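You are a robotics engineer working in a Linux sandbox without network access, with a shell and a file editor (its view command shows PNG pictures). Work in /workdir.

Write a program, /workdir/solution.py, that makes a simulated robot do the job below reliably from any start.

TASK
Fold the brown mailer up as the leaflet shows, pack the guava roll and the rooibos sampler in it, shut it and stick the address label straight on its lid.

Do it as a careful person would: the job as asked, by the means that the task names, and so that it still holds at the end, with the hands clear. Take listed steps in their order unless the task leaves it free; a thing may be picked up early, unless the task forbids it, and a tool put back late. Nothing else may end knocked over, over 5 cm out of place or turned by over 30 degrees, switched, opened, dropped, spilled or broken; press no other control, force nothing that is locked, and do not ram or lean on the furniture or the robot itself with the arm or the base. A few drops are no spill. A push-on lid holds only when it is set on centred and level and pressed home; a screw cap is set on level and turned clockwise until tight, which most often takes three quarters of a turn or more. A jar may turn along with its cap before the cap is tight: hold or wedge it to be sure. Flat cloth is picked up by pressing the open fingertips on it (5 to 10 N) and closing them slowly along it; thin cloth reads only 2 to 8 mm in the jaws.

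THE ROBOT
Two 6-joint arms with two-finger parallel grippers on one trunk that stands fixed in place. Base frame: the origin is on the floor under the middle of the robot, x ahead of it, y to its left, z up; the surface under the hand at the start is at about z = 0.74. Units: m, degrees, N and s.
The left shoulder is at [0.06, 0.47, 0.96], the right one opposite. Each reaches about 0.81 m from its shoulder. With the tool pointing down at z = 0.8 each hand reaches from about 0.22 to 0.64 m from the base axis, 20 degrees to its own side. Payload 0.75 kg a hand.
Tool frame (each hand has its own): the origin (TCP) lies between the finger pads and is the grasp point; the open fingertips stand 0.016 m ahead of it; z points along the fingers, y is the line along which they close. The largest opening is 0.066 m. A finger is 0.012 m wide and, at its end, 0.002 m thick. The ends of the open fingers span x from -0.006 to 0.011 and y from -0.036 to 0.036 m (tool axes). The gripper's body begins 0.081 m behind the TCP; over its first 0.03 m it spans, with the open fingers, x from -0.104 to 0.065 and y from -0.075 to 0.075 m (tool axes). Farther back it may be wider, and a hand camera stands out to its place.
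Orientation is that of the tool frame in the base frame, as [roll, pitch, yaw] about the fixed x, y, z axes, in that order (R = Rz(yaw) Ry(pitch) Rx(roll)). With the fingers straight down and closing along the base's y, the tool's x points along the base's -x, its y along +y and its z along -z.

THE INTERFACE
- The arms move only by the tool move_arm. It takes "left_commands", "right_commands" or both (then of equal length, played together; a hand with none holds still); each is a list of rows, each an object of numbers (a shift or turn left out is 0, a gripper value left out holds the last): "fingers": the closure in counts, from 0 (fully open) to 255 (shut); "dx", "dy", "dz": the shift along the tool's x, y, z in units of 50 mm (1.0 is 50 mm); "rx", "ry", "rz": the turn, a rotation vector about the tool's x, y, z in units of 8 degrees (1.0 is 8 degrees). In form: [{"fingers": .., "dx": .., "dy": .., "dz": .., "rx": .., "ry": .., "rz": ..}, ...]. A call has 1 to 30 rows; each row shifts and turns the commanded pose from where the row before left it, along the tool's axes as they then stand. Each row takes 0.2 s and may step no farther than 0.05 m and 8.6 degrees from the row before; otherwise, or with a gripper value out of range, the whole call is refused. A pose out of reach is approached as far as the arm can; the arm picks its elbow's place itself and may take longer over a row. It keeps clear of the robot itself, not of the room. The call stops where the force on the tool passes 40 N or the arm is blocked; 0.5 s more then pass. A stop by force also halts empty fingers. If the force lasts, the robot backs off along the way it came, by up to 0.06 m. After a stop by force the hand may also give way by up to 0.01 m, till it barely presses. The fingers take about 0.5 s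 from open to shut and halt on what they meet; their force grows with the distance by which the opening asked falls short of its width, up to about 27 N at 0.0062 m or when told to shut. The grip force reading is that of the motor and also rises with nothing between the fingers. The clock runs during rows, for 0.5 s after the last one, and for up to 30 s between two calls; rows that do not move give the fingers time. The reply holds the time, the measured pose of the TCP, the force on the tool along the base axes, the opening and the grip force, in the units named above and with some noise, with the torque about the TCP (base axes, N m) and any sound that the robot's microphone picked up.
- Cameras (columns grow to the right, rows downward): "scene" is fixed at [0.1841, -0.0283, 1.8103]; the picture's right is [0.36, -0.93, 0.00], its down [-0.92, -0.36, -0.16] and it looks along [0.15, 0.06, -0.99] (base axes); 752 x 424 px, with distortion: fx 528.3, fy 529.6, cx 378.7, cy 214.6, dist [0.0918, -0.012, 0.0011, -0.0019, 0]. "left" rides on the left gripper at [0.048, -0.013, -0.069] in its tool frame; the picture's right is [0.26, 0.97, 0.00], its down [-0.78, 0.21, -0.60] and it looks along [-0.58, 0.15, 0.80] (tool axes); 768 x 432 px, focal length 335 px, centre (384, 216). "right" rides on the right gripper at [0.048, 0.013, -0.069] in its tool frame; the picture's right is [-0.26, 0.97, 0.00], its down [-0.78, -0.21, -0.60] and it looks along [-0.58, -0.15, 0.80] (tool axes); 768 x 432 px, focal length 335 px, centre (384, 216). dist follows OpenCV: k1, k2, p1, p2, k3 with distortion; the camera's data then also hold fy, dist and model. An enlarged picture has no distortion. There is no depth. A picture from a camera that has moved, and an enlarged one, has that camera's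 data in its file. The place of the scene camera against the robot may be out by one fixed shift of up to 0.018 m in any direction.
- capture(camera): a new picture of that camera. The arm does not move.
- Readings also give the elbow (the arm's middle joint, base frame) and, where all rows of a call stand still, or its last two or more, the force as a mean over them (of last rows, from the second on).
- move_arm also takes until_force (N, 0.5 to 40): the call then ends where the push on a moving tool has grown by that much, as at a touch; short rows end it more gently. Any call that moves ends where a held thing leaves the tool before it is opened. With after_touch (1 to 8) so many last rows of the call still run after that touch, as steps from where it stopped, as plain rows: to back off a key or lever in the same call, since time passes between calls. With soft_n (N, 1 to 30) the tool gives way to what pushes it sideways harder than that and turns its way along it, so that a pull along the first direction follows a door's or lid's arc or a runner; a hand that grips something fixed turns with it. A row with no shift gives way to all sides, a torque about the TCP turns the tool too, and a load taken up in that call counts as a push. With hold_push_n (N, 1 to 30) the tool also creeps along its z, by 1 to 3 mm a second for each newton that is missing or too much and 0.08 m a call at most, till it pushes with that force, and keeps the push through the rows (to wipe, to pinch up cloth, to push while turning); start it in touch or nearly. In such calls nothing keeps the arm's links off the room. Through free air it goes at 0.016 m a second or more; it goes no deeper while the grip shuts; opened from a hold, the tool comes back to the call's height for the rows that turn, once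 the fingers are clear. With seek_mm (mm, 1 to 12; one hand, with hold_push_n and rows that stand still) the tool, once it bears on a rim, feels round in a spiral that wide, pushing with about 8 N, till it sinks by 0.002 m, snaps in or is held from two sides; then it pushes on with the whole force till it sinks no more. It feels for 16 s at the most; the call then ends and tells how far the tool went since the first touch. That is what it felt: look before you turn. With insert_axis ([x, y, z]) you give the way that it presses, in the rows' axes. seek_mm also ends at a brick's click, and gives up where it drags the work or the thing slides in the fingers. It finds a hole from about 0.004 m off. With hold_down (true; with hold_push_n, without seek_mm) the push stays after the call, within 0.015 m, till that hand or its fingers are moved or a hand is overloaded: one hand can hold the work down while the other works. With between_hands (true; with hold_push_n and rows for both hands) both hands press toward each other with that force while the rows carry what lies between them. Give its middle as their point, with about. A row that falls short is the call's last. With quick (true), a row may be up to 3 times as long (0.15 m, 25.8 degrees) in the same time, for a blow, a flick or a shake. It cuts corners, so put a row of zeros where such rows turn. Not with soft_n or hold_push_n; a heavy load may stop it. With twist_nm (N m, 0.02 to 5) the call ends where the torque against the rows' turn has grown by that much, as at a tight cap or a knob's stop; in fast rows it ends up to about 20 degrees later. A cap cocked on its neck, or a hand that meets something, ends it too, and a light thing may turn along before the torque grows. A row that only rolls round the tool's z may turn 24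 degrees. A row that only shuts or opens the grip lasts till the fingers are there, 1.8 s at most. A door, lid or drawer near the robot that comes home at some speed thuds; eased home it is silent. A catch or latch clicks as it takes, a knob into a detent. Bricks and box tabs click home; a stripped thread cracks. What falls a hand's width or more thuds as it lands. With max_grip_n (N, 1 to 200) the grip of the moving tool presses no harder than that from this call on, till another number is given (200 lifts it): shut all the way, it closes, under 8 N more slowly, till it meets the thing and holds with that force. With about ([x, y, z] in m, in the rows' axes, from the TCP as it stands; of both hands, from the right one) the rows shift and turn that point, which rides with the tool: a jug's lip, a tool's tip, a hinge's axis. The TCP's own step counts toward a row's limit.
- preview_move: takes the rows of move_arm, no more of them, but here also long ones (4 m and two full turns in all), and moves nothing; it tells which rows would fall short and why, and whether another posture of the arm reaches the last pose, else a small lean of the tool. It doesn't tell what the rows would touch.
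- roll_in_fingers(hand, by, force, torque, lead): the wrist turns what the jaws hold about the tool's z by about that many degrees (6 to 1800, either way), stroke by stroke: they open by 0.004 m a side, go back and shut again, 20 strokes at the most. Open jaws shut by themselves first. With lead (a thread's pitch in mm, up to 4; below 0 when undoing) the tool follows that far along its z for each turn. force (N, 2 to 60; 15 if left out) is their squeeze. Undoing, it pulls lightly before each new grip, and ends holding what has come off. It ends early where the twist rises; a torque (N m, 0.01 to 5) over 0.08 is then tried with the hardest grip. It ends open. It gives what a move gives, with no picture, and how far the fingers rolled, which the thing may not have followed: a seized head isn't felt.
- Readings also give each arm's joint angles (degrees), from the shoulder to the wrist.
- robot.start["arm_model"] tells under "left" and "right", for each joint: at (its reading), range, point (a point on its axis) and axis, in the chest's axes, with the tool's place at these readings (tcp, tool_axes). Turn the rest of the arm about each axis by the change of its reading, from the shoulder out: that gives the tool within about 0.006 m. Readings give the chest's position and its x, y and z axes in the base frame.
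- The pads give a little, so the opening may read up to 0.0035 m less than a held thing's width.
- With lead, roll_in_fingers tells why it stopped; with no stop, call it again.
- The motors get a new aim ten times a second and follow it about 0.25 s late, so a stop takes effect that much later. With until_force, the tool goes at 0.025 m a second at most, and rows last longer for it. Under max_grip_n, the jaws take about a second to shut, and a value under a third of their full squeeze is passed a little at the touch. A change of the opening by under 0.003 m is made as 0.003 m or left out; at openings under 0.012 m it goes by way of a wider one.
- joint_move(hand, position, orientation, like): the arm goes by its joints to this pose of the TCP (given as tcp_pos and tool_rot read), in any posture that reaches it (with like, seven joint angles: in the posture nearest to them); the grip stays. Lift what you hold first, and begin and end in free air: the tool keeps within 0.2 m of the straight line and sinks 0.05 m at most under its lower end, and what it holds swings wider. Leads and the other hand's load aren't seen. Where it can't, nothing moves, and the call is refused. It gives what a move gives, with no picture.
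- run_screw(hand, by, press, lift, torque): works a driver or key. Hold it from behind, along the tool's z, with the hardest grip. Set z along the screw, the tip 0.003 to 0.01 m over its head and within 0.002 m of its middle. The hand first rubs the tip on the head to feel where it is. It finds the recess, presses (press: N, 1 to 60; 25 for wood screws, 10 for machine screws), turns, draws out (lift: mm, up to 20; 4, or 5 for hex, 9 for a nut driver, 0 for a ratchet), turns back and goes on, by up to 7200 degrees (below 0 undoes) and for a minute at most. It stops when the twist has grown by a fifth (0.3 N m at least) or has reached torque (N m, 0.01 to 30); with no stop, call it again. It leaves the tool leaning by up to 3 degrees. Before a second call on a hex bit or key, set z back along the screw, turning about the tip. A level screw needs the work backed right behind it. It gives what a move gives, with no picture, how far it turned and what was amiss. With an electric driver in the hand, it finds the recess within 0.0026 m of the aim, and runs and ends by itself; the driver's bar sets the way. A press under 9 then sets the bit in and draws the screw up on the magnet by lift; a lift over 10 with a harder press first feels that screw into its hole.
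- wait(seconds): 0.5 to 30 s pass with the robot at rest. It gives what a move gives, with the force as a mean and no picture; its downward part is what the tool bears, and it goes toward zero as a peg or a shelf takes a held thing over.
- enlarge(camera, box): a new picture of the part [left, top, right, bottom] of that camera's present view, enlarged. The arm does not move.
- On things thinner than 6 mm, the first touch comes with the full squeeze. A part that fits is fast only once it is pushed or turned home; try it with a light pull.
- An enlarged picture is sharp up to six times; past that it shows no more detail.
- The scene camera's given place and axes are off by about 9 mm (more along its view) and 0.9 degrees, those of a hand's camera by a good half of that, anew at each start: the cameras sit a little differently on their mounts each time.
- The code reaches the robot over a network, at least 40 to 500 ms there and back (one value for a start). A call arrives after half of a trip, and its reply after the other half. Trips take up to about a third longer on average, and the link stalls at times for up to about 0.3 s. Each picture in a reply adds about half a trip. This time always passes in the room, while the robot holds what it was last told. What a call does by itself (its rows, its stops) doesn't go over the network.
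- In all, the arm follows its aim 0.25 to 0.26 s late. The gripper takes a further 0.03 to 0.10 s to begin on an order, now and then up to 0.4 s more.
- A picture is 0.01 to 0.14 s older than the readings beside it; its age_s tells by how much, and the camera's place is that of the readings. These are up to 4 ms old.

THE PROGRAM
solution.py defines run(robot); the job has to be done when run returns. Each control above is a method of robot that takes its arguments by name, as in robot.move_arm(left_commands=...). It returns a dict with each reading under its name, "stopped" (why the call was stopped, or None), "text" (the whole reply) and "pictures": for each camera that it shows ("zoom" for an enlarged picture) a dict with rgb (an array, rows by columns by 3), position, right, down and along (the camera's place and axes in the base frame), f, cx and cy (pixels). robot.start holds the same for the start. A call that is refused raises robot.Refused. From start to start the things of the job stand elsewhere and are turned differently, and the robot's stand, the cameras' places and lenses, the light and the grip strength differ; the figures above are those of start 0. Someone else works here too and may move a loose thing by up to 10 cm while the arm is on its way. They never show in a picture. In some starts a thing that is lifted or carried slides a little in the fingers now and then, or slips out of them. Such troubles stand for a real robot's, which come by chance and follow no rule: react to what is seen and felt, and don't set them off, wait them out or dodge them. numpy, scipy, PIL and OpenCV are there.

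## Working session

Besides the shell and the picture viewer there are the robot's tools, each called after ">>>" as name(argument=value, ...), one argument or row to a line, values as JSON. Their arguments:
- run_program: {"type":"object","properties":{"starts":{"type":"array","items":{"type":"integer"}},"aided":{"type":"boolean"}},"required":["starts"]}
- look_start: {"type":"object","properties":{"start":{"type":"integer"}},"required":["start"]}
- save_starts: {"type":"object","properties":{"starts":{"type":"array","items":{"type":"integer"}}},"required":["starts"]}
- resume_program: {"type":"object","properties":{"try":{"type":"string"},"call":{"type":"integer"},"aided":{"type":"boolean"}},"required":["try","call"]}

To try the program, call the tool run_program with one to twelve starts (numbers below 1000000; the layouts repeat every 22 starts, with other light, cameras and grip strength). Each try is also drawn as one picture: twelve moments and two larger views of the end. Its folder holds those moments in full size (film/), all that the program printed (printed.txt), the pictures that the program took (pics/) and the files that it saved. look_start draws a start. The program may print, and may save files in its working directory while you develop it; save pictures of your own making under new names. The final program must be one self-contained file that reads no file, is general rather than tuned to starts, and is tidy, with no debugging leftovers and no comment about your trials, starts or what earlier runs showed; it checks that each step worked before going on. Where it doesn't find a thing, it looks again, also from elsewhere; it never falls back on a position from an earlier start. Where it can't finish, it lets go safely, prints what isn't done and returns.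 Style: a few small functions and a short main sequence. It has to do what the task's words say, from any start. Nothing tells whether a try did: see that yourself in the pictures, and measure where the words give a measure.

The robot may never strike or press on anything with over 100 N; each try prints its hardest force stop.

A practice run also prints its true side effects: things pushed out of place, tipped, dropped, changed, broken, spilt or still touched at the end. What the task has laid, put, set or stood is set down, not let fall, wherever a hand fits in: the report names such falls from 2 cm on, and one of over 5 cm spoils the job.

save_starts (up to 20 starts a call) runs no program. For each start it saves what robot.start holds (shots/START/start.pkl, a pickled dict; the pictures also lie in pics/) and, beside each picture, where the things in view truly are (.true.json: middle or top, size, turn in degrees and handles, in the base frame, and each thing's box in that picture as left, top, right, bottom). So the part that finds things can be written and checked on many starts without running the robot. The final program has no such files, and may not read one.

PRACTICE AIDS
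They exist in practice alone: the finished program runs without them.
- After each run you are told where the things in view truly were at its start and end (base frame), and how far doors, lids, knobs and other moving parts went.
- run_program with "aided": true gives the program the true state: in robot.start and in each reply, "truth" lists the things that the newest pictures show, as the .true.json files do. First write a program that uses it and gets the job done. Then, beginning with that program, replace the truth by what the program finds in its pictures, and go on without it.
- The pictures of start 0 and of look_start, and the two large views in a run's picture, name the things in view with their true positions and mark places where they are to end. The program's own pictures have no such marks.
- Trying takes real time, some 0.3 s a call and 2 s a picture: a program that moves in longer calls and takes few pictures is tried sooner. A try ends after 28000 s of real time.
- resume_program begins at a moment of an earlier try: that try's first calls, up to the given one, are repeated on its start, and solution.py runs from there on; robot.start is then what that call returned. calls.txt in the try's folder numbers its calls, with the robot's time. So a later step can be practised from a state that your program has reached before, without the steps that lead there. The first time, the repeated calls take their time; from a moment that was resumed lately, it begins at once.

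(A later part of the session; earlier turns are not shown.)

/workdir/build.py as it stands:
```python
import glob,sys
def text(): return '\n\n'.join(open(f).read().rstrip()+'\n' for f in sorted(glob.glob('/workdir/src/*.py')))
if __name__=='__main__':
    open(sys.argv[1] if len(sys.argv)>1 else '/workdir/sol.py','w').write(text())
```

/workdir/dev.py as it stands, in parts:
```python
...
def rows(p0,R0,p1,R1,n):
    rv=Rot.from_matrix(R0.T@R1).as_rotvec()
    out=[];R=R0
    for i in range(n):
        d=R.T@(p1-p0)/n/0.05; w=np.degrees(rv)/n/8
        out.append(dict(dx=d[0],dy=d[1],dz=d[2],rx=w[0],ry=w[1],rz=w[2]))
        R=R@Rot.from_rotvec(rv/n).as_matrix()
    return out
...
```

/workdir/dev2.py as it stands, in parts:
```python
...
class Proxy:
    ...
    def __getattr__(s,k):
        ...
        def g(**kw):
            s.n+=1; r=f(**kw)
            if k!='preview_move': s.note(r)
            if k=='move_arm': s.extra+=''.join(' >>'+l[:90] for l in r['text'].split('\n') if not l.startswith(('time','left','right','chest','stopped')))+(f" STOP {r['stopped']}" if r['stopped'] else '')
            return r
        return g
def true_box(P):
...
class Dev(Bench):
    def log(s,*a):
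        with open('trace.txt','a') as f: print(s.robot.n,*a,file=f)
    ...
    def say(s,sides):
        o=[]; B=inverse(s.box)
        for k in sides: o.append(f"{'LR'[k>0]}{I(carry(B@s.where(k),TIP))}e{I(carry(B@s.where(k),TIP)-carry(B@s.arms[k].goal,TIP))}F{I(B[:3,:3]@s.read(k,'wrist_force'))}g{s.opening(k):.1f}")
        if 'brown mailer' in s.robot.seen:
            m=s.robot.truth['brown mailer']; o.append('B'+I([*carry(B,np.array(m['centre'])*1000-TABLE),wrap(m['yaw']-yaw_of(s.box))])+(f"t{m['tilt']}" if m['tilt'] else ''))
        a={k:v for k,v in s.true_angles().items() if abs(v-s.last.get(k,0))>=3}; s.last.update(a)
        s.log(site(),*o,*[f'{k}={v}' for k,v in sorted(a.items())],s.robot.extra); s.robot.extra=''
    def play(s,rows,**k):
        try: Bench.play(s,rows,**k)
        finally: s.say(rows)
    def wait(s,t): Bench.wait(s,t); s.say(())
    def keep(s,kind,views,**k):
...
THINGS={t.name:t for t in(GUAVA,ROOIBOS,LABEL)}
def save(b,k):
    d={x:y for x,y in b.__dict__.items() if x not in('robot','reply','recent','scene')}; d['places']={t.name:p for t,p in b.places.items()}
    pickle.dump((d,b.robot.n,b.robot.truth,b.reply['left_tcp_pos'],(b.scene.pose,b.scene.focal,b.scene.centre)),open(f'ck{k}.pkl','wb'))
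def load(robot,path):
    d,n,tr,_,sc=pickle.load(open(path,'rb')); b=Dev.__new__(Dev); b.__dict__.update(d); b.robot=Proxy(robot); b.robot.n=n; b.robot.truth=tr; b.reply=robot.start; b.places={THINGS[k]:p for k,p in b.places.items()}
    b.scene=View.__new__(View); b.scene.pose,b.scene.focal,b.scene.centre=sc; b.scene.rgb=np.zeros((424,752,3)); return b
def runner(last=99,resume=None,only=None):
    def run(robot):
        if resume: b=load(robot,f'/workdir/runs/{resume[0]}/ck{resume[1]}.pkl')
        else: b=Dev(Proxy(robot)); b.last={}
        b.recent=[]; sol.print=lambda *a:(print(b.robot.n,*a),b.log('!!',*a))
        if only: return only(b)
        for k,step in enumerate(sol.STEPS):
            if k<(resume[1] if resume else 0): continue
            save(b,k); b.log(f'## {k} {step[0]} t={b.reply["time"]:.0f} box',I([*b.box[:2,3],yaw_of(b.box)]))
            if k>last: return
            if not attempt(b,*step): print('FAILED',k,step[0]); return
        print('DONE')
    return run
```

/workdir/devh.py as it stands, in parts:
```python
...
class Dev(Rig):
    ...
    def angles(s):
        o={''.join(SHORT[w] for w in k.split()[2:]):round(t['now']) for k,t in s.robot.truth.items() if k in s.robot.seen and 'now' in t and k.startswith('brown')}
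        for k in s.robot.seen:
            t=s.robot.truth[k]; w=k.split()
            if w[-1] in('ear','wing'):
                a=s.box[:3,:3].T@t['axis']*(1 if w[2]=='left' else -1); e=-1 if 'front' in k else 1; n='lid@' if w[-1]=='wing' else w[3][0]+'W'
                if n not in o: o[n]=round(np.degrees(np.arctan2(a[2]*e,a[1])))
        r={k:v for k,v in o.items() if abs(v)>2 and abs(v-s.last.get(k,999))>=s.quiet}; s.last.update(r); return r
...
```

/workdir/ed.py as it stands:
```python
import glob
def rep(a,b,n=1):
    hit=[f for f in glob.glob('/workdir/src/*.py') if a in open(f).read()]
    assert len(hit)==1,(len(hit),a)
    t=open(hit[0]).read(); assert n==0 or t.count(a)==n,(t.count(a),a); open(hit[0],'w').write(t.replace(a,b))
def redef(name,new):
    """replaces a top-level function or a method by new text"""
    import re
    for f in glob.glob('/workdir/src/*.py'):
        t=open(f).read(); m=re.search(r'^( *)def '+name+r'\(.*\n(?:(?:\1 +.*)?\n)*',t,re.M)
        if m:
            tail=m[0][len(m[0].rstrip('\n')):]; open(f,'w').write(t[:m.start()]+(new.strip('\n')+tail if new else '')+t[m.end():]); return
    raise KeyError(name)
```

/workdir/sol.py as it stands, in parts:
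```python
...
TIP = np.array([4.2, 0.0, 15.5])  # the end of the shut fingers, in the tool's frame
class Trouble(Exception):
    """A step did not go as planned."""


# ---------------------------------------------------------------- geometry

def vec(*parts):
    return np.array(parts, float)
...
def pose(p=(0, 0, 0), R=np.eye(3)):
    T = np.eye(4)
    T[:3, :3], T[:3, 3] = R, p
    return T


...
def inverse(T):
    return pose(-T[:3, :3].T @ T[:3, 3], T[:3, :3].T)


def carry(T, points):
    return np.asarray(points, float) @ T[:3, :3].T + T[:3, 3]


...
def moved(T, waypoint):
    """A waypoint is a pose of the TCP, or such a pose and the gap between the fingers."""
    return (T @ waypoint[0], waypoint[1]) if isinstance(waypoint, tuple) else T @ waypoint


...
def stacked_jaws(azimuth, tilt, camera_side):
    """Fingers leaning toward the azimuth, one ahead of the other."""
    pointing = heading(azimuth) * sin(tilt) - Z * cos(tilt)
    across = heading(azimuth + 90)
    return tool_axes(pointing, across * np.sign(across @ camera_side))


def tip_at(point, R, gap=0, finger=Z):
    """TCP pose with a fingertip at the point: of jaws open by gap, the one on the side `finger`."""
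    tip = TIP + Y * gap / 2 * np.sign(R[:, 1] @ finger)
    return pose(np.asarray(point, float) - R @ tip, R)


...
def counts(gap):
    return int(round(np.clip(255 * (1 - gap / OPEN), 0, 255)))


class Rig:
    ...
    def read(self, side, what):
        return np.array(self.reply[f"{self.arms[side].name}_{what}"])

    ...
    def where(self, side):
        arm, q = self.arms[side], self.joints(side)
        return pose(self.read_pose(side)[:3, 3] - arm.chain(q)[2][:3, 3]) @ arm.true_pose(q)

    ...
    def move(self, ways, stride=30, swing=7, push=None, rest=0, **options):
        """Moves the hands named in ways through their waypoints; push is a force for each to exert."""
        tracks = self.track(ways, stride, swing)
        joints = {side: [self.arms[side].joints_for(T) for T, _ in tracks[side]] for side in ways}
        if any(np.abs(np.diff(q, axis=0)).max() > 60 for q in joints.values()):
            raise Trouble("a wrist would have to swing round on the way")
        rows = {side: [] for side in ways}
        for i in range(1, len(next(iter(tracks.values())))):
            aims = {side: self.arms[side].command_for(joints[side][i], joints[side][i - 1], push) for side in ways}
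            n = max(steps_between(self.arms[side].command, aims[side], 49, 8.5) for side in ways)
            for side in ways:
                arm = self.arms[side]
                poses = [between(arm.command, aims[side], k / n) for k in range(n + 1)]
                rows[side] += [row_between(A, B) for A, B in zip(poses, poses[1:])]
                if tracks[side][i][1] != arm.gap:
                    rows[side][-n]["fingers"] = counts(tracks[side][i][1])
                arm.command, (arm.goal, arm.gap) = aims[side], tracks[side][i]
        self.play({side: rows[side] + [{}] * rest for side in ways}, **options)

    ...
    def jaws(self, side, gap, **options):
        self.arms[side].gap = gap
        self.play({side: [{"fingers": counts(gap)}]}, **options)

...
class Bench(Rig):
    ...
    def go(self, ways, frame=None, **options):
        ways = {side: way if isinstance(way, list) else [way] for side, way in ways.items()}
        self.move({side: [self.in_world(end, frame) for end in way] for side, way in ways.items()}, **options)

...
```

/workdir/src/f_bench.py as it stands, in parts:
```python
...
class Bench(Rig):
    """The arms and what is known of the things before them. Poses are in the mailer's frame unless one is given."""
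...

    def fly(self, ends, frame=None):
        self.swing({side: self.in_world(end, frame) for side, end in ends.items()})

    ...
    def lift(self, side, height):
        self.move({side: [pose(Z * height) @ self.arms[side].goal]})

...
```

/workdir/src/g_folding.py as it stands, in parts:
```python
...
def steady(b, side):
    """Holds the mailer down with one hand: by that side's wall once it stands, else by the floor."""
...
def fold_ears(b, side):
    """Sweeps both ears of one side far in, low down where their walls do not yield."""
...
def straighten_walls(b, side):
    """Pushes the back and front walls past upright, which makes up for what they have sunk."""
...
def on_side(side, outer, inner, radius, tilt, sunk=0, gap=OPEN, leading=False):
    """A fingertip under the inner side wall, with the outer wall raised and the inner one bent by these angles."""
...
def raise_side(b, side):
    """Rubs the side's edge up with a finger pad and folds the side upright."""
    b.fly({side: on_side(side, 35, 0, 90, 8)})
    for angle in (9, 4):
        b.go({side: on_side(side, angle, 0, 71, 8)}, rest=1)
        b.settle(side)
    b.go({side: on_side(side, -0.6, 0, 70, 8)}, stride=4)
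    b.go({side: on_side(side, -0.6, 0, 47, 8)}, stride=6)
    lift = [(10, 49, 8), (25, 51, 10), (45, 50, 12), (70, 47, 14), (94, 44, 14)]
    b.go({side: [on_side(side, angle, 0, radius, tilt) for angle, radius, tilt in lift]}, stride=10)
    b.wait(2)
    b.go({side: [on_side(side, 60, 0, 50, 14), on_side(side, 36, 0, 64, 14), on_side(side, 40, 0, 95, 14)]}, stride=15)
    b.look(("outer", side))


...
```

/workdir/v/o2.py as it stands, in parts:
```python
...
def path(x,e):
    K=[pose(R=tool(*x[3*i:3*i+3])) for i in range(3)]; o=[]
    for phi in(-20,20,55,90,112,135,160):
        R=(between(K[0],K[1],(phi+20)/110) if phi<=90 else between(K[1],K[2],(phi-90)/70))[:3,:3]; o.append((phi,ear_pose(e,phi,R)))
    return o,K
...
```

```bash
cd /workdir && python - <<'E'
t=open('dev2.py').read()
t=t.replace("""        finally: s.say(rows)
""","""        finally: s.say(rows); s.played=s.robot.n
    def move(s,*a,**k):
        try: Bench.move(s,*a,**k)
        finally: save(s,f'/{s.robot.n}')
""")
t=t.replace("""        return r
    def spot(""","""        save(s,f'/{s.robot.n}'); return r
    def spot(""")
t=t.replace("""def save(b,k):
""","""def save(b,k):
    os.makedirs('ck',exist_ok=True)
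""")
t=t.replace("b.reply['left_tcp_pos'],","{x:y for x,y in b.reply.items() if x not in('pictures','truth')},")
t=t.replace("d,n,tr,_,sc=","d,n,tr,rp,sc=").replace("b.reply=robot.start;","b.reply=robot.start if 'left_joint angles' in robot.start else rp;")
t=t.replace("""        if only: return only(b)
""","""        if only: only(b)
        if only and then is None: return
""").replace("def runner(last=99,resume=None,only=None):","def runner(last=99,resume=None,only=None,then=None):").replace("if k<(resume[1] if resume else 0): continue","if k<(then if then is not None else resume[1] if resume else 0): continue")
open('dev2.py','w').write(t)
from ed import *
rep('''    b.go({side: on_side(side, -0.6, 0, 47, 8)}, stride=6)
''','''    b.go({side: on_side(side, -0.6, 0, 43, 8)}, stride=6)
''')
E
cat > solution.py <<'E'
import sys; sys.path.insert(0,'/workdir')
from dev2 import *
def fine(b,tag):
    b.robot.capture(camera='scene'); t=b.robot.truth
    b.log('   ',tag,*[f"{k}={t['brown mailer '+k]['now']:.1f}" for k in('left outer wall','left wall top','left inner wall','front wall','back wall')],b.reply['left_gripper_force'],carry(inverse(b.box)@b.where(-1),TIP))
def main(b):
    side=-1
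    steady(b,-side); fold_ears(b,side); straighten_walls(b,side)
    for _ in range(3):
        if b.angles.get(("outer", side), 0) < 25: raise_side(b, side)
    at=lambda *n,**o: on_side(side,*n,leading=True,**o)
    b.go({side: [moved(pose((side * 15, 0, height)), at(36, 0, 64, 14)) for height in (45, 0)]})
    b.go({side: [at(50, 0, 50, 15), at(70, 0, 46, 20), at(90, 0, 42, 25)]}, stride=10)
    roll = [(30, 25, 0), (60, 25, 2), (90, 20, 4), (115, 12, 5), (140, 5, 5), (160, 0, 5)]
    b.go({side: [at(90, inner, 38, tilt, sunk) for inner, tilt, sunk in roll]}, stride=8); fine(b,'160')
    W=lambda u,z,g:(tip_at((side*u,-8,z),stacked_jaws(0,0,Y)),g)
    b.go({side:W(91,17,12)},stride=3,rest=1); fine(b,'12')
    b.go({side:W(97,17,12)},stride=3,rest=1); fine(b,'out')
    b.go({side:W(97,10,12)},stride=3,rest=1); fine(b,'down')
    b.go({side:W(97,3,12)},stride=3,rest=1); fine(b,'down')
    b.robot.capture(camera='right'); b.robot.capture(camera='left')
    b.go({side:W(97,3,12)},push=-15*Z,rest=1); fine(b,'push')
    b.move({side: [b.where(side)]}, push=-4 * Z)
    b.move({side: [(b.where(side), gap) for gap in (16, 30)]}); fine(b,'open')
    b.lift(side,70); fine(b,'up')
run=runner(resume=('059_start21',6),only=main)
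E
```

```text
(no output)
```

>>> resume_program(
  try="059_start21",
  call=152,
  aided=true,
)

```text
start 21: the program crashed; ended at 479 s after 47 calls; force stops 0; side effects: parcel is still touched; parcel left side is still touched; parcel left inner is still touched; picture: runs/060_start21/film.png
truly, at the start (base frame, m): brown mailer middle [0.325, -0.013, 0.741], turned -91.0 degrees; guava roll middle [0.374, 0.287, 0.748], turned 177.0 degrees; brown mailer inside top [0.329, -0.013, 0.743], turned -91.0 degrees; rooibos sampler middle [0.407, 0.42, 0.749], turned 110.0 degrees; address label middle [0.282, -0.319, 0.815], turned -119.0 degrees; brown mailer right outer wall middle [0.322, -0.136, 0.741], turned to -0.0 degrees (shut 90.0, open 0.0); brown mailer back wall middle [0.411, -0.015, 0.741], turned to -0.0 degrees (shut 90.0, open 0.0); brown mailer right back ear middle [0.407, -0.13, 0.741], turned to 0.0 degrees (shut 90.0, open 0.0); brown mailer right wall top middle [0.322, -0.169, 0.741], turned to 0.0 degrees (shut 90.0, open 0.0); brown mailer front wall middle [0.239, -0.011, 0.741], turned to 0.0 degrees (shut 90.0, open 0.0); brown mailer right front ear middle [0.238, -0.126, 0.741], turned to -0.0 degrees (shut 90.0, open 0.0); brown mailer right inner wall middle [0.321, -0.201, 0.741], turned to 0.0 degrees (shut 90.0, open 0.0); brown mailer right lid wing middle [0.494, -0.12, 0.741], turned to 0.0 degrees (shut 90.0, open 0.0); brown mailer lid middle [0.496, -0.017, 0.741], turned to -0.0 degrees (shut 90.0, open 0.0); brown mailer left outer wall middle [0.328, 0.11, 0.741], turned to -0.0 degrees (shut 90.0, open 0.0); brown mailer left back ear middle [0.412, 0.1, 0.741], turned to 0.0 degrees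 (shut 90.0, open 0.0)
truly, at the end (base frame, m): brown mailer middle [0.416, -0.008, 0.741], turned -91.0 degrees; guava roll middle [0.374, 0.287, 0.748], turned 177.0 degrees; brown mailer inside top [0.42, -0.008, 0.743], turned -91.0 degrees; rooibos sampler middle [0.407, 0.42, 0.749], turned 110.0 degrees; address label middle [0.282, -0.319, 0.815], turned -119.0 degrees; brown mailer left inner wall middle [0.417, 0.069, 0.775], turned to 81.7 degrees (shut 90.0, open 0.0); brown mailer left outer wall middle [0.418, 0.086, 0.771], turned to 88.7 degrees (shut 90.0, open 0.0); brown mailer left wall top middle [0.417, 0.083, 0.801], turned to 78.5 degrees (shut 90.0, open 0.0); brown mailer left front ear middle [0.383, 0.082, 0.772], turned to 90.0 degrees (shut 90.0, open 0.0); brown mailer left back ear middle [0.453, 0.081, 0.773], turned to 89.3 degrees (shut 90.0, open 0.0); brown mailer right outer wall middle [0.413, -0.131, 0.742], turned to 0.0 degrees (shut 90.0, open 0.0); brown mailer right front ear middle [0.354, -0.122, 0.77], turned to -0.9 degrees (shut 90.0, open 0.0); brown mailer front wall middle [0.357, -0.007, 0.771], turned to 85.0 degrees (shut 90.0, open 0.0); brown mailer right back ear middle [0.474, -0.124, 0.769], turned to -1.0 degrees (shut 90.0, open 0.0); brown mailer right wall top middle [0.413, -0.164, 0.742], turned to -0.1 degrees (shut 90.0, open 0.0); brown mailer back wall middle [0.476, -0.009, 0.771], turned to 82.4 degrees (shut 90.0, open 0.0)
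truly, parts that move: brown mailer right outer wall turns from 90 (shut) to 0 (open) degrees: -0 at the start, -0 to 4 on the way, 0 at the end; brown mailer back wall turns from 90 (shut) to 0 (open) degrees: -0 at the start, -0 to 89.3 on the way, 82.4 at the end; brown mailer right back ear turns from 90 (shut) to 0 (open) degrees: 0 at the start, -5.1 to 0 on the way, -1 at the end; brown mailer right wall top turns from 90 (shut) to 0 (open) degrees: 0 at the start, -0.2 to 0 on the way, -0.1 at the end; brown mailer front wall turns from 90 (shut) to 0 (open) degrees: 0 at the start, 0 to 142.5 on the way, 85 at the end; brown mailer right front ear turns from 90 (shut) to 0 (open) degrees: -0 at the start, -12.8 to 1.3 on the way, -0.9 at the end; brown mailer right inner wall turns from 90 (shut) to 0 (open) degrees: 0 at the start, 0 to 0.2 on the way, 0.1 at the end; brown mailer right lid wing turns from 90 (shut) to 0 (open) degrees: 0 at the start, 0 to 0 on the way, 0 at the end
Traceback (most recent call last):
  File "/workdir/dev2.py", line 92, in run
    if only: only(b)
             ~~~~^^^
  File "solution.py", line 15, in main
    b.go({side: [at(90, inner, 38, tilt, sunk) for inner, tilt, sunk in roll]}, stride=8); fine(b,'160')
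    ~~~~^^^^^^^^^^^^^^^^^^^^^^^^^^^^^^^^^^^^^^^^^^^^^^^^^^^^^^^^^^^^^^^^^^^^^^^^^^^^^^^^^
  File "sol.py", line 697, in go
    self.move({side: [self.in_world(end, frame) for end in way] for side, way in ways.items()}, **options)
    ~~~~~~~~~^^^^^^^^^^^^^^^^^^^^^^^^^^^^^^^^^^^^^^^^^^^^^^^^^^^^^^^^^^^^^^^^^^^^^^^^^^^^^^^^^^^^^^^^^^^^^
  File "/workdir/dev2.py", line 54, in move
    try: Bench.move(s,*a,**k)
         ~~~~~~~~~~^^^^^^^^^^
  File "sol.py", line 311, in move
    self.play({side: rows[side] + [{}] * rest for side in ways}, **options)
    ~~~~~~~~~^^^^^^^^^^^^^^^^^^^^^^^^^^^^^^^^^^^^^^^^^^^^^^^^^^^^^^^^^^^^^^
  File "/workdir/dev2.py", line 51, in play
    try: Bench.play(s,rows,**k)
         ~~~~~~~~~~^^^^^^^^^^^^
  File "sol.py", line 337, in play
    raise Trouble(self.reply["stopped"])
sol.Trouble: stopped in row 14 (left hand): the held thing left the tool; the commanded pose is now the measured one
```

```bash
cd /workdir; awk '$1>=178' runs/060_start21/trace.txt | cut -c1-220; ls runs/060_start21/pics | tail -12
```

```text
178 raise_sid:1079 L(-199,-7,5)e(-2,-2,2)F(-7,-11,12)g65.9 B(4,0,1,-1) 
179 raise_sid:1080 L(-183,-2,5)e(-13,4,1)F(-20,-14,11)g65.9 B(4,0,1,-1) 
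180 raise_sid:1082 L(-57,-3,118)e(-1,0,-1)F(-12,-12,-0)g65.9 B(4,0,1,-1) 
181 raise_sid:1083 B(4,0,1,-1) 
182 raise_sid:1084 L(-188,-2,110)e(-3,1,-1)F(8,11,-4)g65.9 B(4,0,1,-1) 
185 raise_sid:1085 LOOK [-2.2  0.9 -0. ] 0.69 wallb=81 lid=9 wallf=86 wingL=9 outerL=-0 | LG=8 bW=81 fW=85
186 raise_sid:1075 L(-190,-6,96)e(-1,-0,2)F(-8,-10,-0)g65.9 B(2,-1,1,-0) 
187 raise_sid:1077 L(-196,-5,26)e(-0,-0,-0)F(3,3,4)g65.9 B(2,-1,1,-0) 
188 raise_sid:1077 L(-197,-6,14)e(-0,-0,-0)F(3,4,5)g65.9 B(2,-1,1,-0) 
189 raise_sid:1079 L(-197,-6,5)e(-1,-0,2)F(-6,-10,10)g65.9 B(2,-1,1,-0) 
190 raise_sid:1080 L(-183,-1,4)e(-14,4,1)F(-21,-17,14)g65.9 B(3,-1,1,-0) 
191 raise_sid:1082 L(-58,-1,118)e(-2,2,-1)F(-14,-12,-1)g65.9 B(3,-1,1,-0) LWT=15 LiW=7 LoW=84 
192 raise_sid:1083 B(3,-1,1,-0) 
193 raise_sid:1084 L(-187,-2,111)e(-2,2,-1)F(8,11,-4)g65.9 B(3,-1,1,-0) LWT=8 LiW=1 LoW=43 
196 raise_sid:1085 LOOK [-3.   0.7  0.1] 0.74 wallb=81 lid=9 wallf=86 wingL=8 outerL=48 | LG=8 LWT=8 LoW=43 bW=81 fW=85
197  L(-249,-15,71)e(-3,-3,2)F(2,3,6)g65.9 B(3,-1,1,-0) 
198  L(-127,-15,94)e(-3,1,-2)F(-8,-9,2)g65.9 B(3,-1,1,-0) LWT=12 LiW=5 LoW=84 
199  L(-83,-5,24)e(0,0,0)F(-1,-2,1)g23.8 B(3,0,1,-0) LWT=78 LbE=89 LiW=82 LoW=89  STOP stopped in row 14 (left hand): the held thing left the tool; the commanded pose is now the measured one
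216_left.json
216_left.png
217_right.json
217_right.png
218_zoom.json
218_zoom.png
228_left.json
228_left.png
229_right.json
229_right.png
230_zoom.json
230_zoom.png
```

```bash
cd /workdir && python - <<'E'
from ed import *
rep('''    """A step did not go as planned."""
''','''    """A step did not go as planned."""


class Slip(Trouble):
    """Something has left the fingers."""
''')
rep('''                raise Trouble(self.reply["stopped"])''','''                raise (Slip if "left the tool" in self.reply["stopped"] else Trouble)(self.reply["stopped"])''')
rep('''                if tracks[side][i][1] != arm.gap:
                    rows[side][-n]["fingers"] = counts(tracks[side][i][1])
''','''                rows[side][-n]["fingers"] = counts(tracks[side][i][1])
''')
rep('''    def fly(self''','''    def guide(self, ways, **options):
        """Like go, for jaws that are astride something which may lose touch with them."""
        for ends in zip(*ways.values()):
            for _ in range(3):
                with suppress(Slip):
                    self.go(dict(zip(ways, ends)), **options)
                    break

    def fly(self''')
E
cat > solution.py <<'E'
import sys; sys.path.insert(0,'/workdir')
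from dev2 import *
def fine(b,tag):
    t=b.robot.truth
    b.log('   ',tag,*[f"{k}={t['brown mailer '+k]['now']:.1f}" for k in('left outer wall','left wall top','left inner wall','front wall','back wall')],b.reply['left_gripper_force'],carry(inverse(b.box)@b.where(-1),TIP))
def main(b):
    side=-1
    at=lambda *n,**o: on_side(side,*n,leading=True,**o)
    roll = [(30, 25, 0), (60, 25, 2), (90, 20, 4), (115, 12, 5), (140, 5, 5), (160, 0, 5)]
    b.guide({side: [at(90, inner, 38, tilt, sunk) for inner, tilt, sunk in roll]}, stride=8); b.robot.capture(camera='left'); fine(b,'160')
    W=lambda u,z,g:[(tip_at((side*u,-8,z),stacked_jaws(0,0,Y)),g)]
    b.guide({side:W(91,17,12)},stride=3,rest=1); fine(b,'12')
    b.guide({side:W(97,17,12)},stride=3,rest=1); fine(b,'out')
    b.guide({side:W(97,10,12)},stride=3,rest=1); fine(b,'down')
    b.guide({side:W(97,3,12)},stride=3,rest=1); fine(b,'down')
    b.robot.capture(camera='right'); b.robot.capture(camera='left')
    b.guide({side:W(97,3,12)},push=-15*Z,rest=1); fine(b,'push')
    b.move({side: [b.where(side)]}, push=-4 * Z)
    b.move({side: [(b.where(side), gap) for gap in (16, 30)]}); fine(b,'open')
    b.lift(side,70); fine(b,'up')
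run=runner(resume=('060_start21','/198'),only=main)
E
```

```text
(no output)
```

>>> resume_program(
  try="060_start21",
  call=198,
  aided=true,
)

```text
start 21: the program ran to its end; ended at 495 s after 18 calls; force stops 0; side effects: parcel is still touched; parcel left side is still touched; picture: runs/061_start21/film.png
truly, at the start (base frame, m): brown mailer middle [0.325, -0.013, 0.741], turned -91.0 degrees; guava roll middle [0.374, 0.287, 0.748], turned 177.0 degrees; brown mailer inside top [0.329, -0.013, 0.743], turned -91.0 degrees; rooibos sampler middle [0.407, 0.42, 0.749], turned 110.0 degrees; address label middle [0.282, -0.319, 0.815], turned -119.0 degrees; brown mailer right outer wall middle [0.322, -0.136, 0.741], turned to -0.0 degrees (shut 90.0, open 0.0); brown mailer back wall middle [0.411, -0.015, 0.741], turned to -0.0 degrees (shut 90.0, open 0.0); brown mailer right back ear middle [0.407, -0.13, 0.741], turned to 0.0 degrees (shut 90.0, open 0.0); brown mailer right wall top middle [0.322, -0.169, 0.741], turned to 0.0 degrees (shut 90.0, open 0.0); brown mailer front wall middle [0.239, -0.011, 0.741], turned to 0.0 degrees (shut 90.0, open 0.0); brown mailer right front ear middle [0.238, -0.126, 0.741], turned to -0.0 degrees (shut 90.0, open 0.0); brown mailer right inner wall middle [0.321, -0.201, 0.741], turned to 0.0 degrees (shut 90.0, open 0.0); brown mailer right lid wing middle [0.494, -0.12, 0.741], turned to 0.0 degrees (shut 90.0, open 0.0); brown mailer lid middle [0.496, -0.017, 0.741], turned to -0.0 degrees (shut 90.0, open 0.0); brown mailer left outer wall middle [0.328, 0.11, 0.741], turned to -0.0 degrees (shut 90.0, open 0.0); brown mailer left back ear middle [0.412, 0.1, 0.741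], turned to 0.0 degrees (shut 90.0, open 0.0)
truly, at the end (base frame, m): brown mailer middle [0.416, 0.011, 0.75], turned -91.0 degrees; guava roll middle [0.374, 0.287, 0.748], turned 177.0 degrees; brown mailer inside top [0.42, 0.011, 0.751], turned -91.0 degrees; rooibos sampler middle [0.407, 0.42, 0.749], turned 110.0 degrees; address label middle [0.282, -0.319, 0.815], turned -119.0 degrees; brown mailer left wall top middle [0.418, 0.099, 0.818], turned to 48.2 degrees (shut 90.0, open 0.0); brown mailer left inner wall middle [0.417, 0.07, 0.809], turned to 62.4 degrees (shut 90.0, open 0.0); brown mailer left outer wall middle [0.418, 0.103, 0.786], turned to 87.8 degrees (shut 90.0, open 0.0); brown mailer right outer wall middle [0.414, -0.112, 0.742], turned to 2.4 degrees (shut 90.0, open 0.0); brown mailer left front ear middle [0.384, 0.099, 0.787], turned to 89.4 degrees (shut 90.0, open 0.0); brown mailer right front ear middle [0.355, -0.105, 0.77], turned to -0.9 degrees (shut 90.0, open 0.0); brown mailer left back ear middle [0.453, 0.098, 0.788], turned to 89.1 degrees (shut 90.0, open 0.0); brown mailer right wall top middle [0.413, -0.145, 0.741], turned to 1.7 degrees (shut 90.0, open 0.0); brown mailer right back ear middle [0.475, -0.107, 0.769], turned to -0.9 degrees (shut 90.0, open 0.0); brown mailer front wall middle [0.357, 0.01, 0.779], turned to 84.9 degrees (shut 90.0, open 0.0); brown mailer back wall middle [0.477, 0.008, 0.779], turned to 82.4 degrees (shut 90.0, open 0.0)
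truly, parts that move: brown mailer right outer wall turns from 90 (shut) to 0 (open) degrees: -0 at the start, -0 to 2.4 on the way, 2.4 at the end; brown mailer back wall turns from 90 (shut) to 0 (open) degrees: -0 at the start, -0 to 89.3 on the way, 82.4 at the end; brown mailer right back ear turns from 90 (shut) to 0 (open) degrees: 0 at the start, -1 to 0 on the way, -0.9 at the end; brown mailer right wall top turns from 90 (shut) to 0 (open) degrees: 0 at the start, -0.1 to 1.7 on the way, 1.7 at the end; brown mailer front wall turns from 90 (shut) to 0 (open) degrees: 0 at the start, 0 to 92.4 on the way, 84.9 at the end; brown mailer right front ear turns from 90 (shut) to 0 (open) degrees: -0 at the start, -0.9 to -0 on the way, -0.9 at the end; brown mailer right inner wall turns from 90 (shut) to 0 (open) degrees: 0 at the start, 0 to 0.1 on the way, 0.1 at the end; brown mailer right lid wing turns from 90 (shut) to 0 (open) degrees: 0 at the start, 0 to 0 on the way, 0 at the end
```

```bash
cd /workdir; cat runs/061_start21/trace.txt | cut -c1-220; ls runs/061_start21/pics | tail -12
```

```text
199 guide:707 L(-105,-14,86)e(-3,2,-1)F(-10,-9,4)g65.6 B(3,-1,1,-0) LWT=20 LiW=10 LoW=91 
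200 guide:707 L(-88,-14,71)e(-2,2,1)F(-10,-9,4)g65.6 B(3,-1,1,-0) LWT=46 LiW=13 
201 guide:707 L(-73,-10,56)e(-1,3,3)F(-12,-10,4)g49.7 B(3,-1,1,-0) LWT=72 LfE=95 LiW=17 
202 guide:707 L(-74,-7,41)e(-0,4,4)F(-11,-11,5)g46.7 B(3,-1,1,-0) LWT=78 LiW=39 
203 guide:707 L(-78,-5,30)e(0,0,0)F(-2,-1,-0)g33.5 B(3,-1,1,-0) LWT=83 LfE=92 LiW=59  STOP stopped in row 2 (left hand): the held thing left the tool; the commanded pose is now the measured one
204 guide:707 L(-78,-6,29)e(0,3,3)F(4,6,6)g33.8 B(3,-1,1,-0) 
205 guide:707 L(-81,-6,25)e(3,2,4)F(-12,-10,3)g24.0 B(5,0,1,-0) LWT=88 LbE=89 LiW=71 
206     160 left outer wall=88.7 left wall top=88.3 left inner wall=71.1 front wall=84.9 back wall=83.7 0.0 [-81.1  -6.2  24.9]
207 guide:707 L(-86,-5,26)e(5,3,9)F(15,11,-1)g13.0 B(5,1,1,-0) LWT=72 LfE=89 LiW=102 
207     12 left outer wall=89.4 left wall top=71.6 left inner wall=102.2 front wall=84.9 back wall=83.5 5.8 [-86.   -4.7  25.6]
208 guide:707 L(-93,-5,25)e(4,3,8)F(15,12,-1)g13.0 B(-2,1,1,-0) 
208     out left outer wall=89.4 left wall top=71.5 left inner wall=102.3 front wall=84.9 back wall=83.5 5.0 [-93.4  -5.   25.2]
209 guide:707 L(-93,-4,22)e(4,4,12)F(0,-3,13)g13.5 B(-2,1,1,-0) 
209     down left outer wall=89.4 left wall top=71.5 left inner wall=102.4 front wall=84.9 back wall=83.5 6.5 [-93.   -4.2  21.9]
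210 guide:707 L(-93,-4,16)e(4,4,13)F(-1,-2,13)g13.8 B(-2,1,1,-0) 
210     down left outer wall=89.4 left wall top=71.4 left inner wall=102.6 front wall=84.9 back wall=83.5 8.5 [-92.8  -4.1  15.7]
213 guide:707 L(-96,-7,3)e(1,1,0)F(8,8,14)g12.4 B(-5,0,1,-0) LiW=107 
213     push left outer wall=89.7 left wall top=69.6 left inner wall=107.2 front wall=84.9 back wall=83.2 3.9 [-95.9  -7.    3.4]
214  L(-96,-7,3)e(-0,-0,0)F(-8,-8,5)g12.4 B(-5,0,1,-0) 
215  L(-97,-8,4)e(-1,-0,0)F(-8,-8,2)g29.7 B(-10,0,1,-0) LWT=69 LiW=95 
215     open left outer wall=88.8 left wall top=69.0 left inner wall=94.9 front wall=84.9 back wall=82.5 0.7 [-97.1  -7.7   3.6]
216  L(-96,-5,72)e(-0,2,-1)F(-3,-1,-8)g30.0 B(-16,0,10,-0)t4 LWT=49 LiW=64 LoW=88 
216     up left outer wall=87.7 left wall top=48.7 left inner wall=63.6 front wall=84.9 back wall=82.5 0.9 [-96.4  -5.1  72. ]
242_left.json
242_left.png
247_right.json
247_right.png
248_left.json
248_left.png
```

```bash
cd /workdir && cat > solution.py <<'E'
import sys; sys.path.insert(0,'/workdir')
from dev2 import *
def fine(b,tag):
    t=b.robot.truth
    b.log('   ',tag,*[f"{t['brown mailer '+k]['now']:.1f}" for k in('left outer wall','left wall top','left inner wall','front wall','back wall')],b.reply['left_gripper_force'],carry(inverse(b.box)@b.where(-1),TIP))
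def main(b):
    side=-1
    at=lambda *n,**o: on_side(side,*n,leading=True,**o)
    roll = [(30, 25, 0), (60, 25, 2), (90, 20, 4), (115, 12, 5), (140, 5, 5), (160, 0, 5)]
    b.guide({side: [at(90, inner, 38, tilt, sunk) for inner, tilt, sunk in roll]}, stride=8); b.robot.capture(camera='left'); fine(b,'160')
    W=lambda u,z,g:[(tip_at((side*u,-8,z),stacked_jaws(0,0,Y)),g)]
    b.guide({side:W(90,20,0)},stride=3,rest=1); fine(b,'shut')
    b.jaws(side,0,max_grip_n=9); fine(b,'ease')
    b.guide({side:W(90,12,0)},stride=3,rest=1); fine(b,'down')
    b.guide({side:W(90,6,0)},stride=3,rest=1); fine(b,'down')
    b.guide({side:W(90,6,0)},push=-15*Z,rest=1); fine(b,'push')
    b.move({side: [b.where(side)]}, push=-4 * Z)
    b.move({side: [(b.where(side), gap) for gap in (16, 30)]},max_grip_n=200); fine(b,'open')
    b.lift(side,70); fine(b,'up')
run=runner(resume=('060_start21','/198'),only=main)
E
```

```text
(no output)
```

>>> resume_program(
  try="060_start21",
  call=198,
  aided=true,
)

```text
start 21: the program ran to its end; ended at 494 s after 16 calls; force stops 0; side effects: parcel is still touched; picture: runs/062_start21/film.png
truly, at the start (base frame, m): brown mailer middle [0.325, -0.013, 0.741], turned -91.0 degrees; guava roll middle [0.374, 0.287, 0.748], turned 177.0 degrees; brown mailer inside top [0.329, -0.013, 0.743], turned -91.0 degrees; rooibos sampler middle [0.407, 0.42, 0.749], turned 110.0 degrees; address label middle [0.282, -0.319, 0.815], turned -119.0 degrees; brown mailer right outer wall middle [0.322, -0.136, 0.741], turned to -0.0 degrees (shut 90.0, open 0.0); brown mailer back wall middle [0.411, -0.015, 0.741], turned to -0.0 degrees (shut 90.0, open 0.0); brown mailer right back ear middle [0.407, -0.13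, 0.741], turned to 0.0 degrees (shut 90.0, open 0.0); brown mailer right wall top middle [0.322, -0.169, 0.741], turned to 0.0 degrees (shut 90.0, open 0.0); brown mailer front wall middle [0.239, -0.011, 0.741], turned to 0.0 degrees (shut 90.0, open 0.0); brown mailer right front ear middle [0.238, -0.126, 0.741], turned to -0.0 degrees (shut 90.0, open 0.0); brown mailer right inner wall middle [0.321, -0.201, 0.741], turned to 0.0 degrees (shut 90.0, open 0.0); brown mailer right lid wing middle [0.494, -0.12, 0.741], turned to 0.0 degrees (shut 90.0, open 0.0); brown mailer lid middle [0.496, -0.017, 0.741], turned to -0.0 degrees (shut 90.0, open 0.0); brown mailer left outer wall middle [0.328, 0.11, 0.741], turned to -0.0 degrees (shut 90.0, open 0.0); brown mailer left back ear middle [0.412, 0.1, 0.741], turned to 0.0 degrees (shut 90.0, open 0.0)
truly, at the end (base frame, m): brown mailer middle [0.416, -0.007, 0.741], turned -91.0 degrees; guava roll middle [0.374, 0.287, 0.748], turned 177.0 degrees; brown mailer inside top [0.42, -0.007, 0.743], turned -91.0 degrees; rooibos sampler middle [0.407, 0.42, 0.749], turned 110.0 degrees; address label middle [0.282, -0.319, 0.815], turned -119.0 degrees; brown mailer left wall top middle [0.417, 0.083, 0.801], turned to 75.0 degrees (shut 90.0, open 0.0); brown mailer left inner wall middle [0.417, 0.079, 0.773], turned to 104.1 degrees (shut 90.0, open 0.0); brown mailer left outer wall middle [0.417, 0.086, 0.771], turned to 89.7 degrees (shut 90.0, open 0.0); brown mailer left front ear middle [0.383, 0.083, 0.772], turned to 89.5 degrees (shut 90.0, open 0.0); brown mailer right outer wall middle [0.415, -0.13, 0.742], turned to 0.0 degrees (shut 90.0, open 0.0); brown mailer right front ear middle [0.356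, -0.121, 0.77], turned to -0.9 degrees (shut 90.0, open 0.0); brown mailer front wall middle [0.357, -0.007, 0.771], turned to 84.9 degrees (shut 90.0, open 0.0); brown mailer right back ear middle [0.475, -0.123, 0.769], turned to -1.0 degrees (shut 90.0, open 0.0); brown mailer right wall top middle [0.414, -0.163, 0.742], turned to -0.1 degrees (shut 90.0, open 0.0); brown mailer back wall middle [0.476, -0.008, 0.771], turned to 82.9 degrees (shut 90.0, open 0.0); brown mailer lid middle [0.478, -0.008, 0.855], turned to 9.0 degrees (shut 90.0, open 0.0)
truly, parts that move: brown mailer right outer wall turns from 90 (shut) to 0 (open) degrees: -0 at the start, -0 to 0.2 on the way, 0 at the end; brown mailer back wall turns from 90 (shut) to 0 (open) degrees: -0 at the start, -0 to 83.7 on the way, 82.9 at the end; brown mailer right back ear turns from 90 (shut) to 0 (open) degrees: 0 at the start, -1 to 0 on the way, -1 at the end; brown mailer right wall top turns from 90 (shut) to 0 (open) degrees: 0 at the start, -0.1 to 0 on the way, -0.1 at the end; brown mailer front wall turns from 90 (shut) to 0 (open) degrees: 0 at the start, 0 to 85.2 on the way, 84.9 at the end; brown mailer right front ear turns from 90 (shut) to 0 (open) degrees: -0 at the start, -0.9 to -0 on the way, -0.9 at the end; brown mailer right inner wall turns from 90 (shut) to 0 (open) degrees: 0 at the start, 0 to 0 on the way, 0 at the end; brown mailer right lid wing turns from 90 (shut) to 0 (open) degrees: 0 at the start, 0 to 0 on the way, 0 at the end
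```

```bash
cd /workdir; awk '$1>=205' runs/062_start21/trace.txt | cut -c1-220
```

```text
205 guide:707 L(-83,-7,19)e(1,1,-1)F(10,12,-1)g23.5 B(3,0,1,-0) 
206     160 88.8 88.0 74.4 85.0 83.7 0.4 [-82.9  -6.9  19.5]
207 guide:707 L(-90,-6,21)e(0,2,1)F(10,9,-6)g8.1 B(3,0,2,-0) LWT=69 LiW=111 
207     shut 90.0 69.1 110.9 84.9 82.5 32.7 [-89.5  -6.3  21.1]
208  L(-90,-6,21)e(0,2,1)F(10,10,-6)g8.6 B(3,0,2,-0) 
208     ease 90.0 69.1 110.9 84.9 82.5 11.1 [-89.5  -6.3  21.1]
209 guide:707 L(-89,-5,20)e(1,3,8)F(-1,-3,12)g8.9 B(4,1,1,-0) 
209     down 90.0 71.3 108.8 84.9 82.6 9.6 [-88.6  -5.3  20.5]
210 guide:707 L(-89,-5,17)e(1,3,11)F(-7,-7,15)g9.2 B(4,1,1,-0) LWT=72 LiW=108 
210     down 90.0 72.5 107.6 84.9 82.7 10.3 [-88.8  -5.1  17.3]
211 guide:707 L(-91,-8,4)e(-1,0,-2)F(-4,-4,13)g9.2 B(2,0,1,-0) LWT=75 LiW=105 
211     push 89.8 75.3 104.9 84.9 82.9 8.8 [-90.7  -7.6   3.6]
212  L(-91,-8,4)e(-0,-0,0)F(-10,-10,4)g8.9 B(2,0,1,-0) 
213  L(-91,-7,4)e(-0,0,-0)F(1,-0,-1)g30.2 B(2,0,1,-0) 
213     open 89.7 75.0 104.1 84.9 82.9 0.1 [-91.1  -7.3   3.7]
214  L(-91,-7,75)e(-0,0,2)F(-2,-0,-7)g30.2 B(2,0,1,-0) 
214     up 89.7 75.0 104.1 84.9 82.9 0.0 [-91.1  -7.4  75.3]
```

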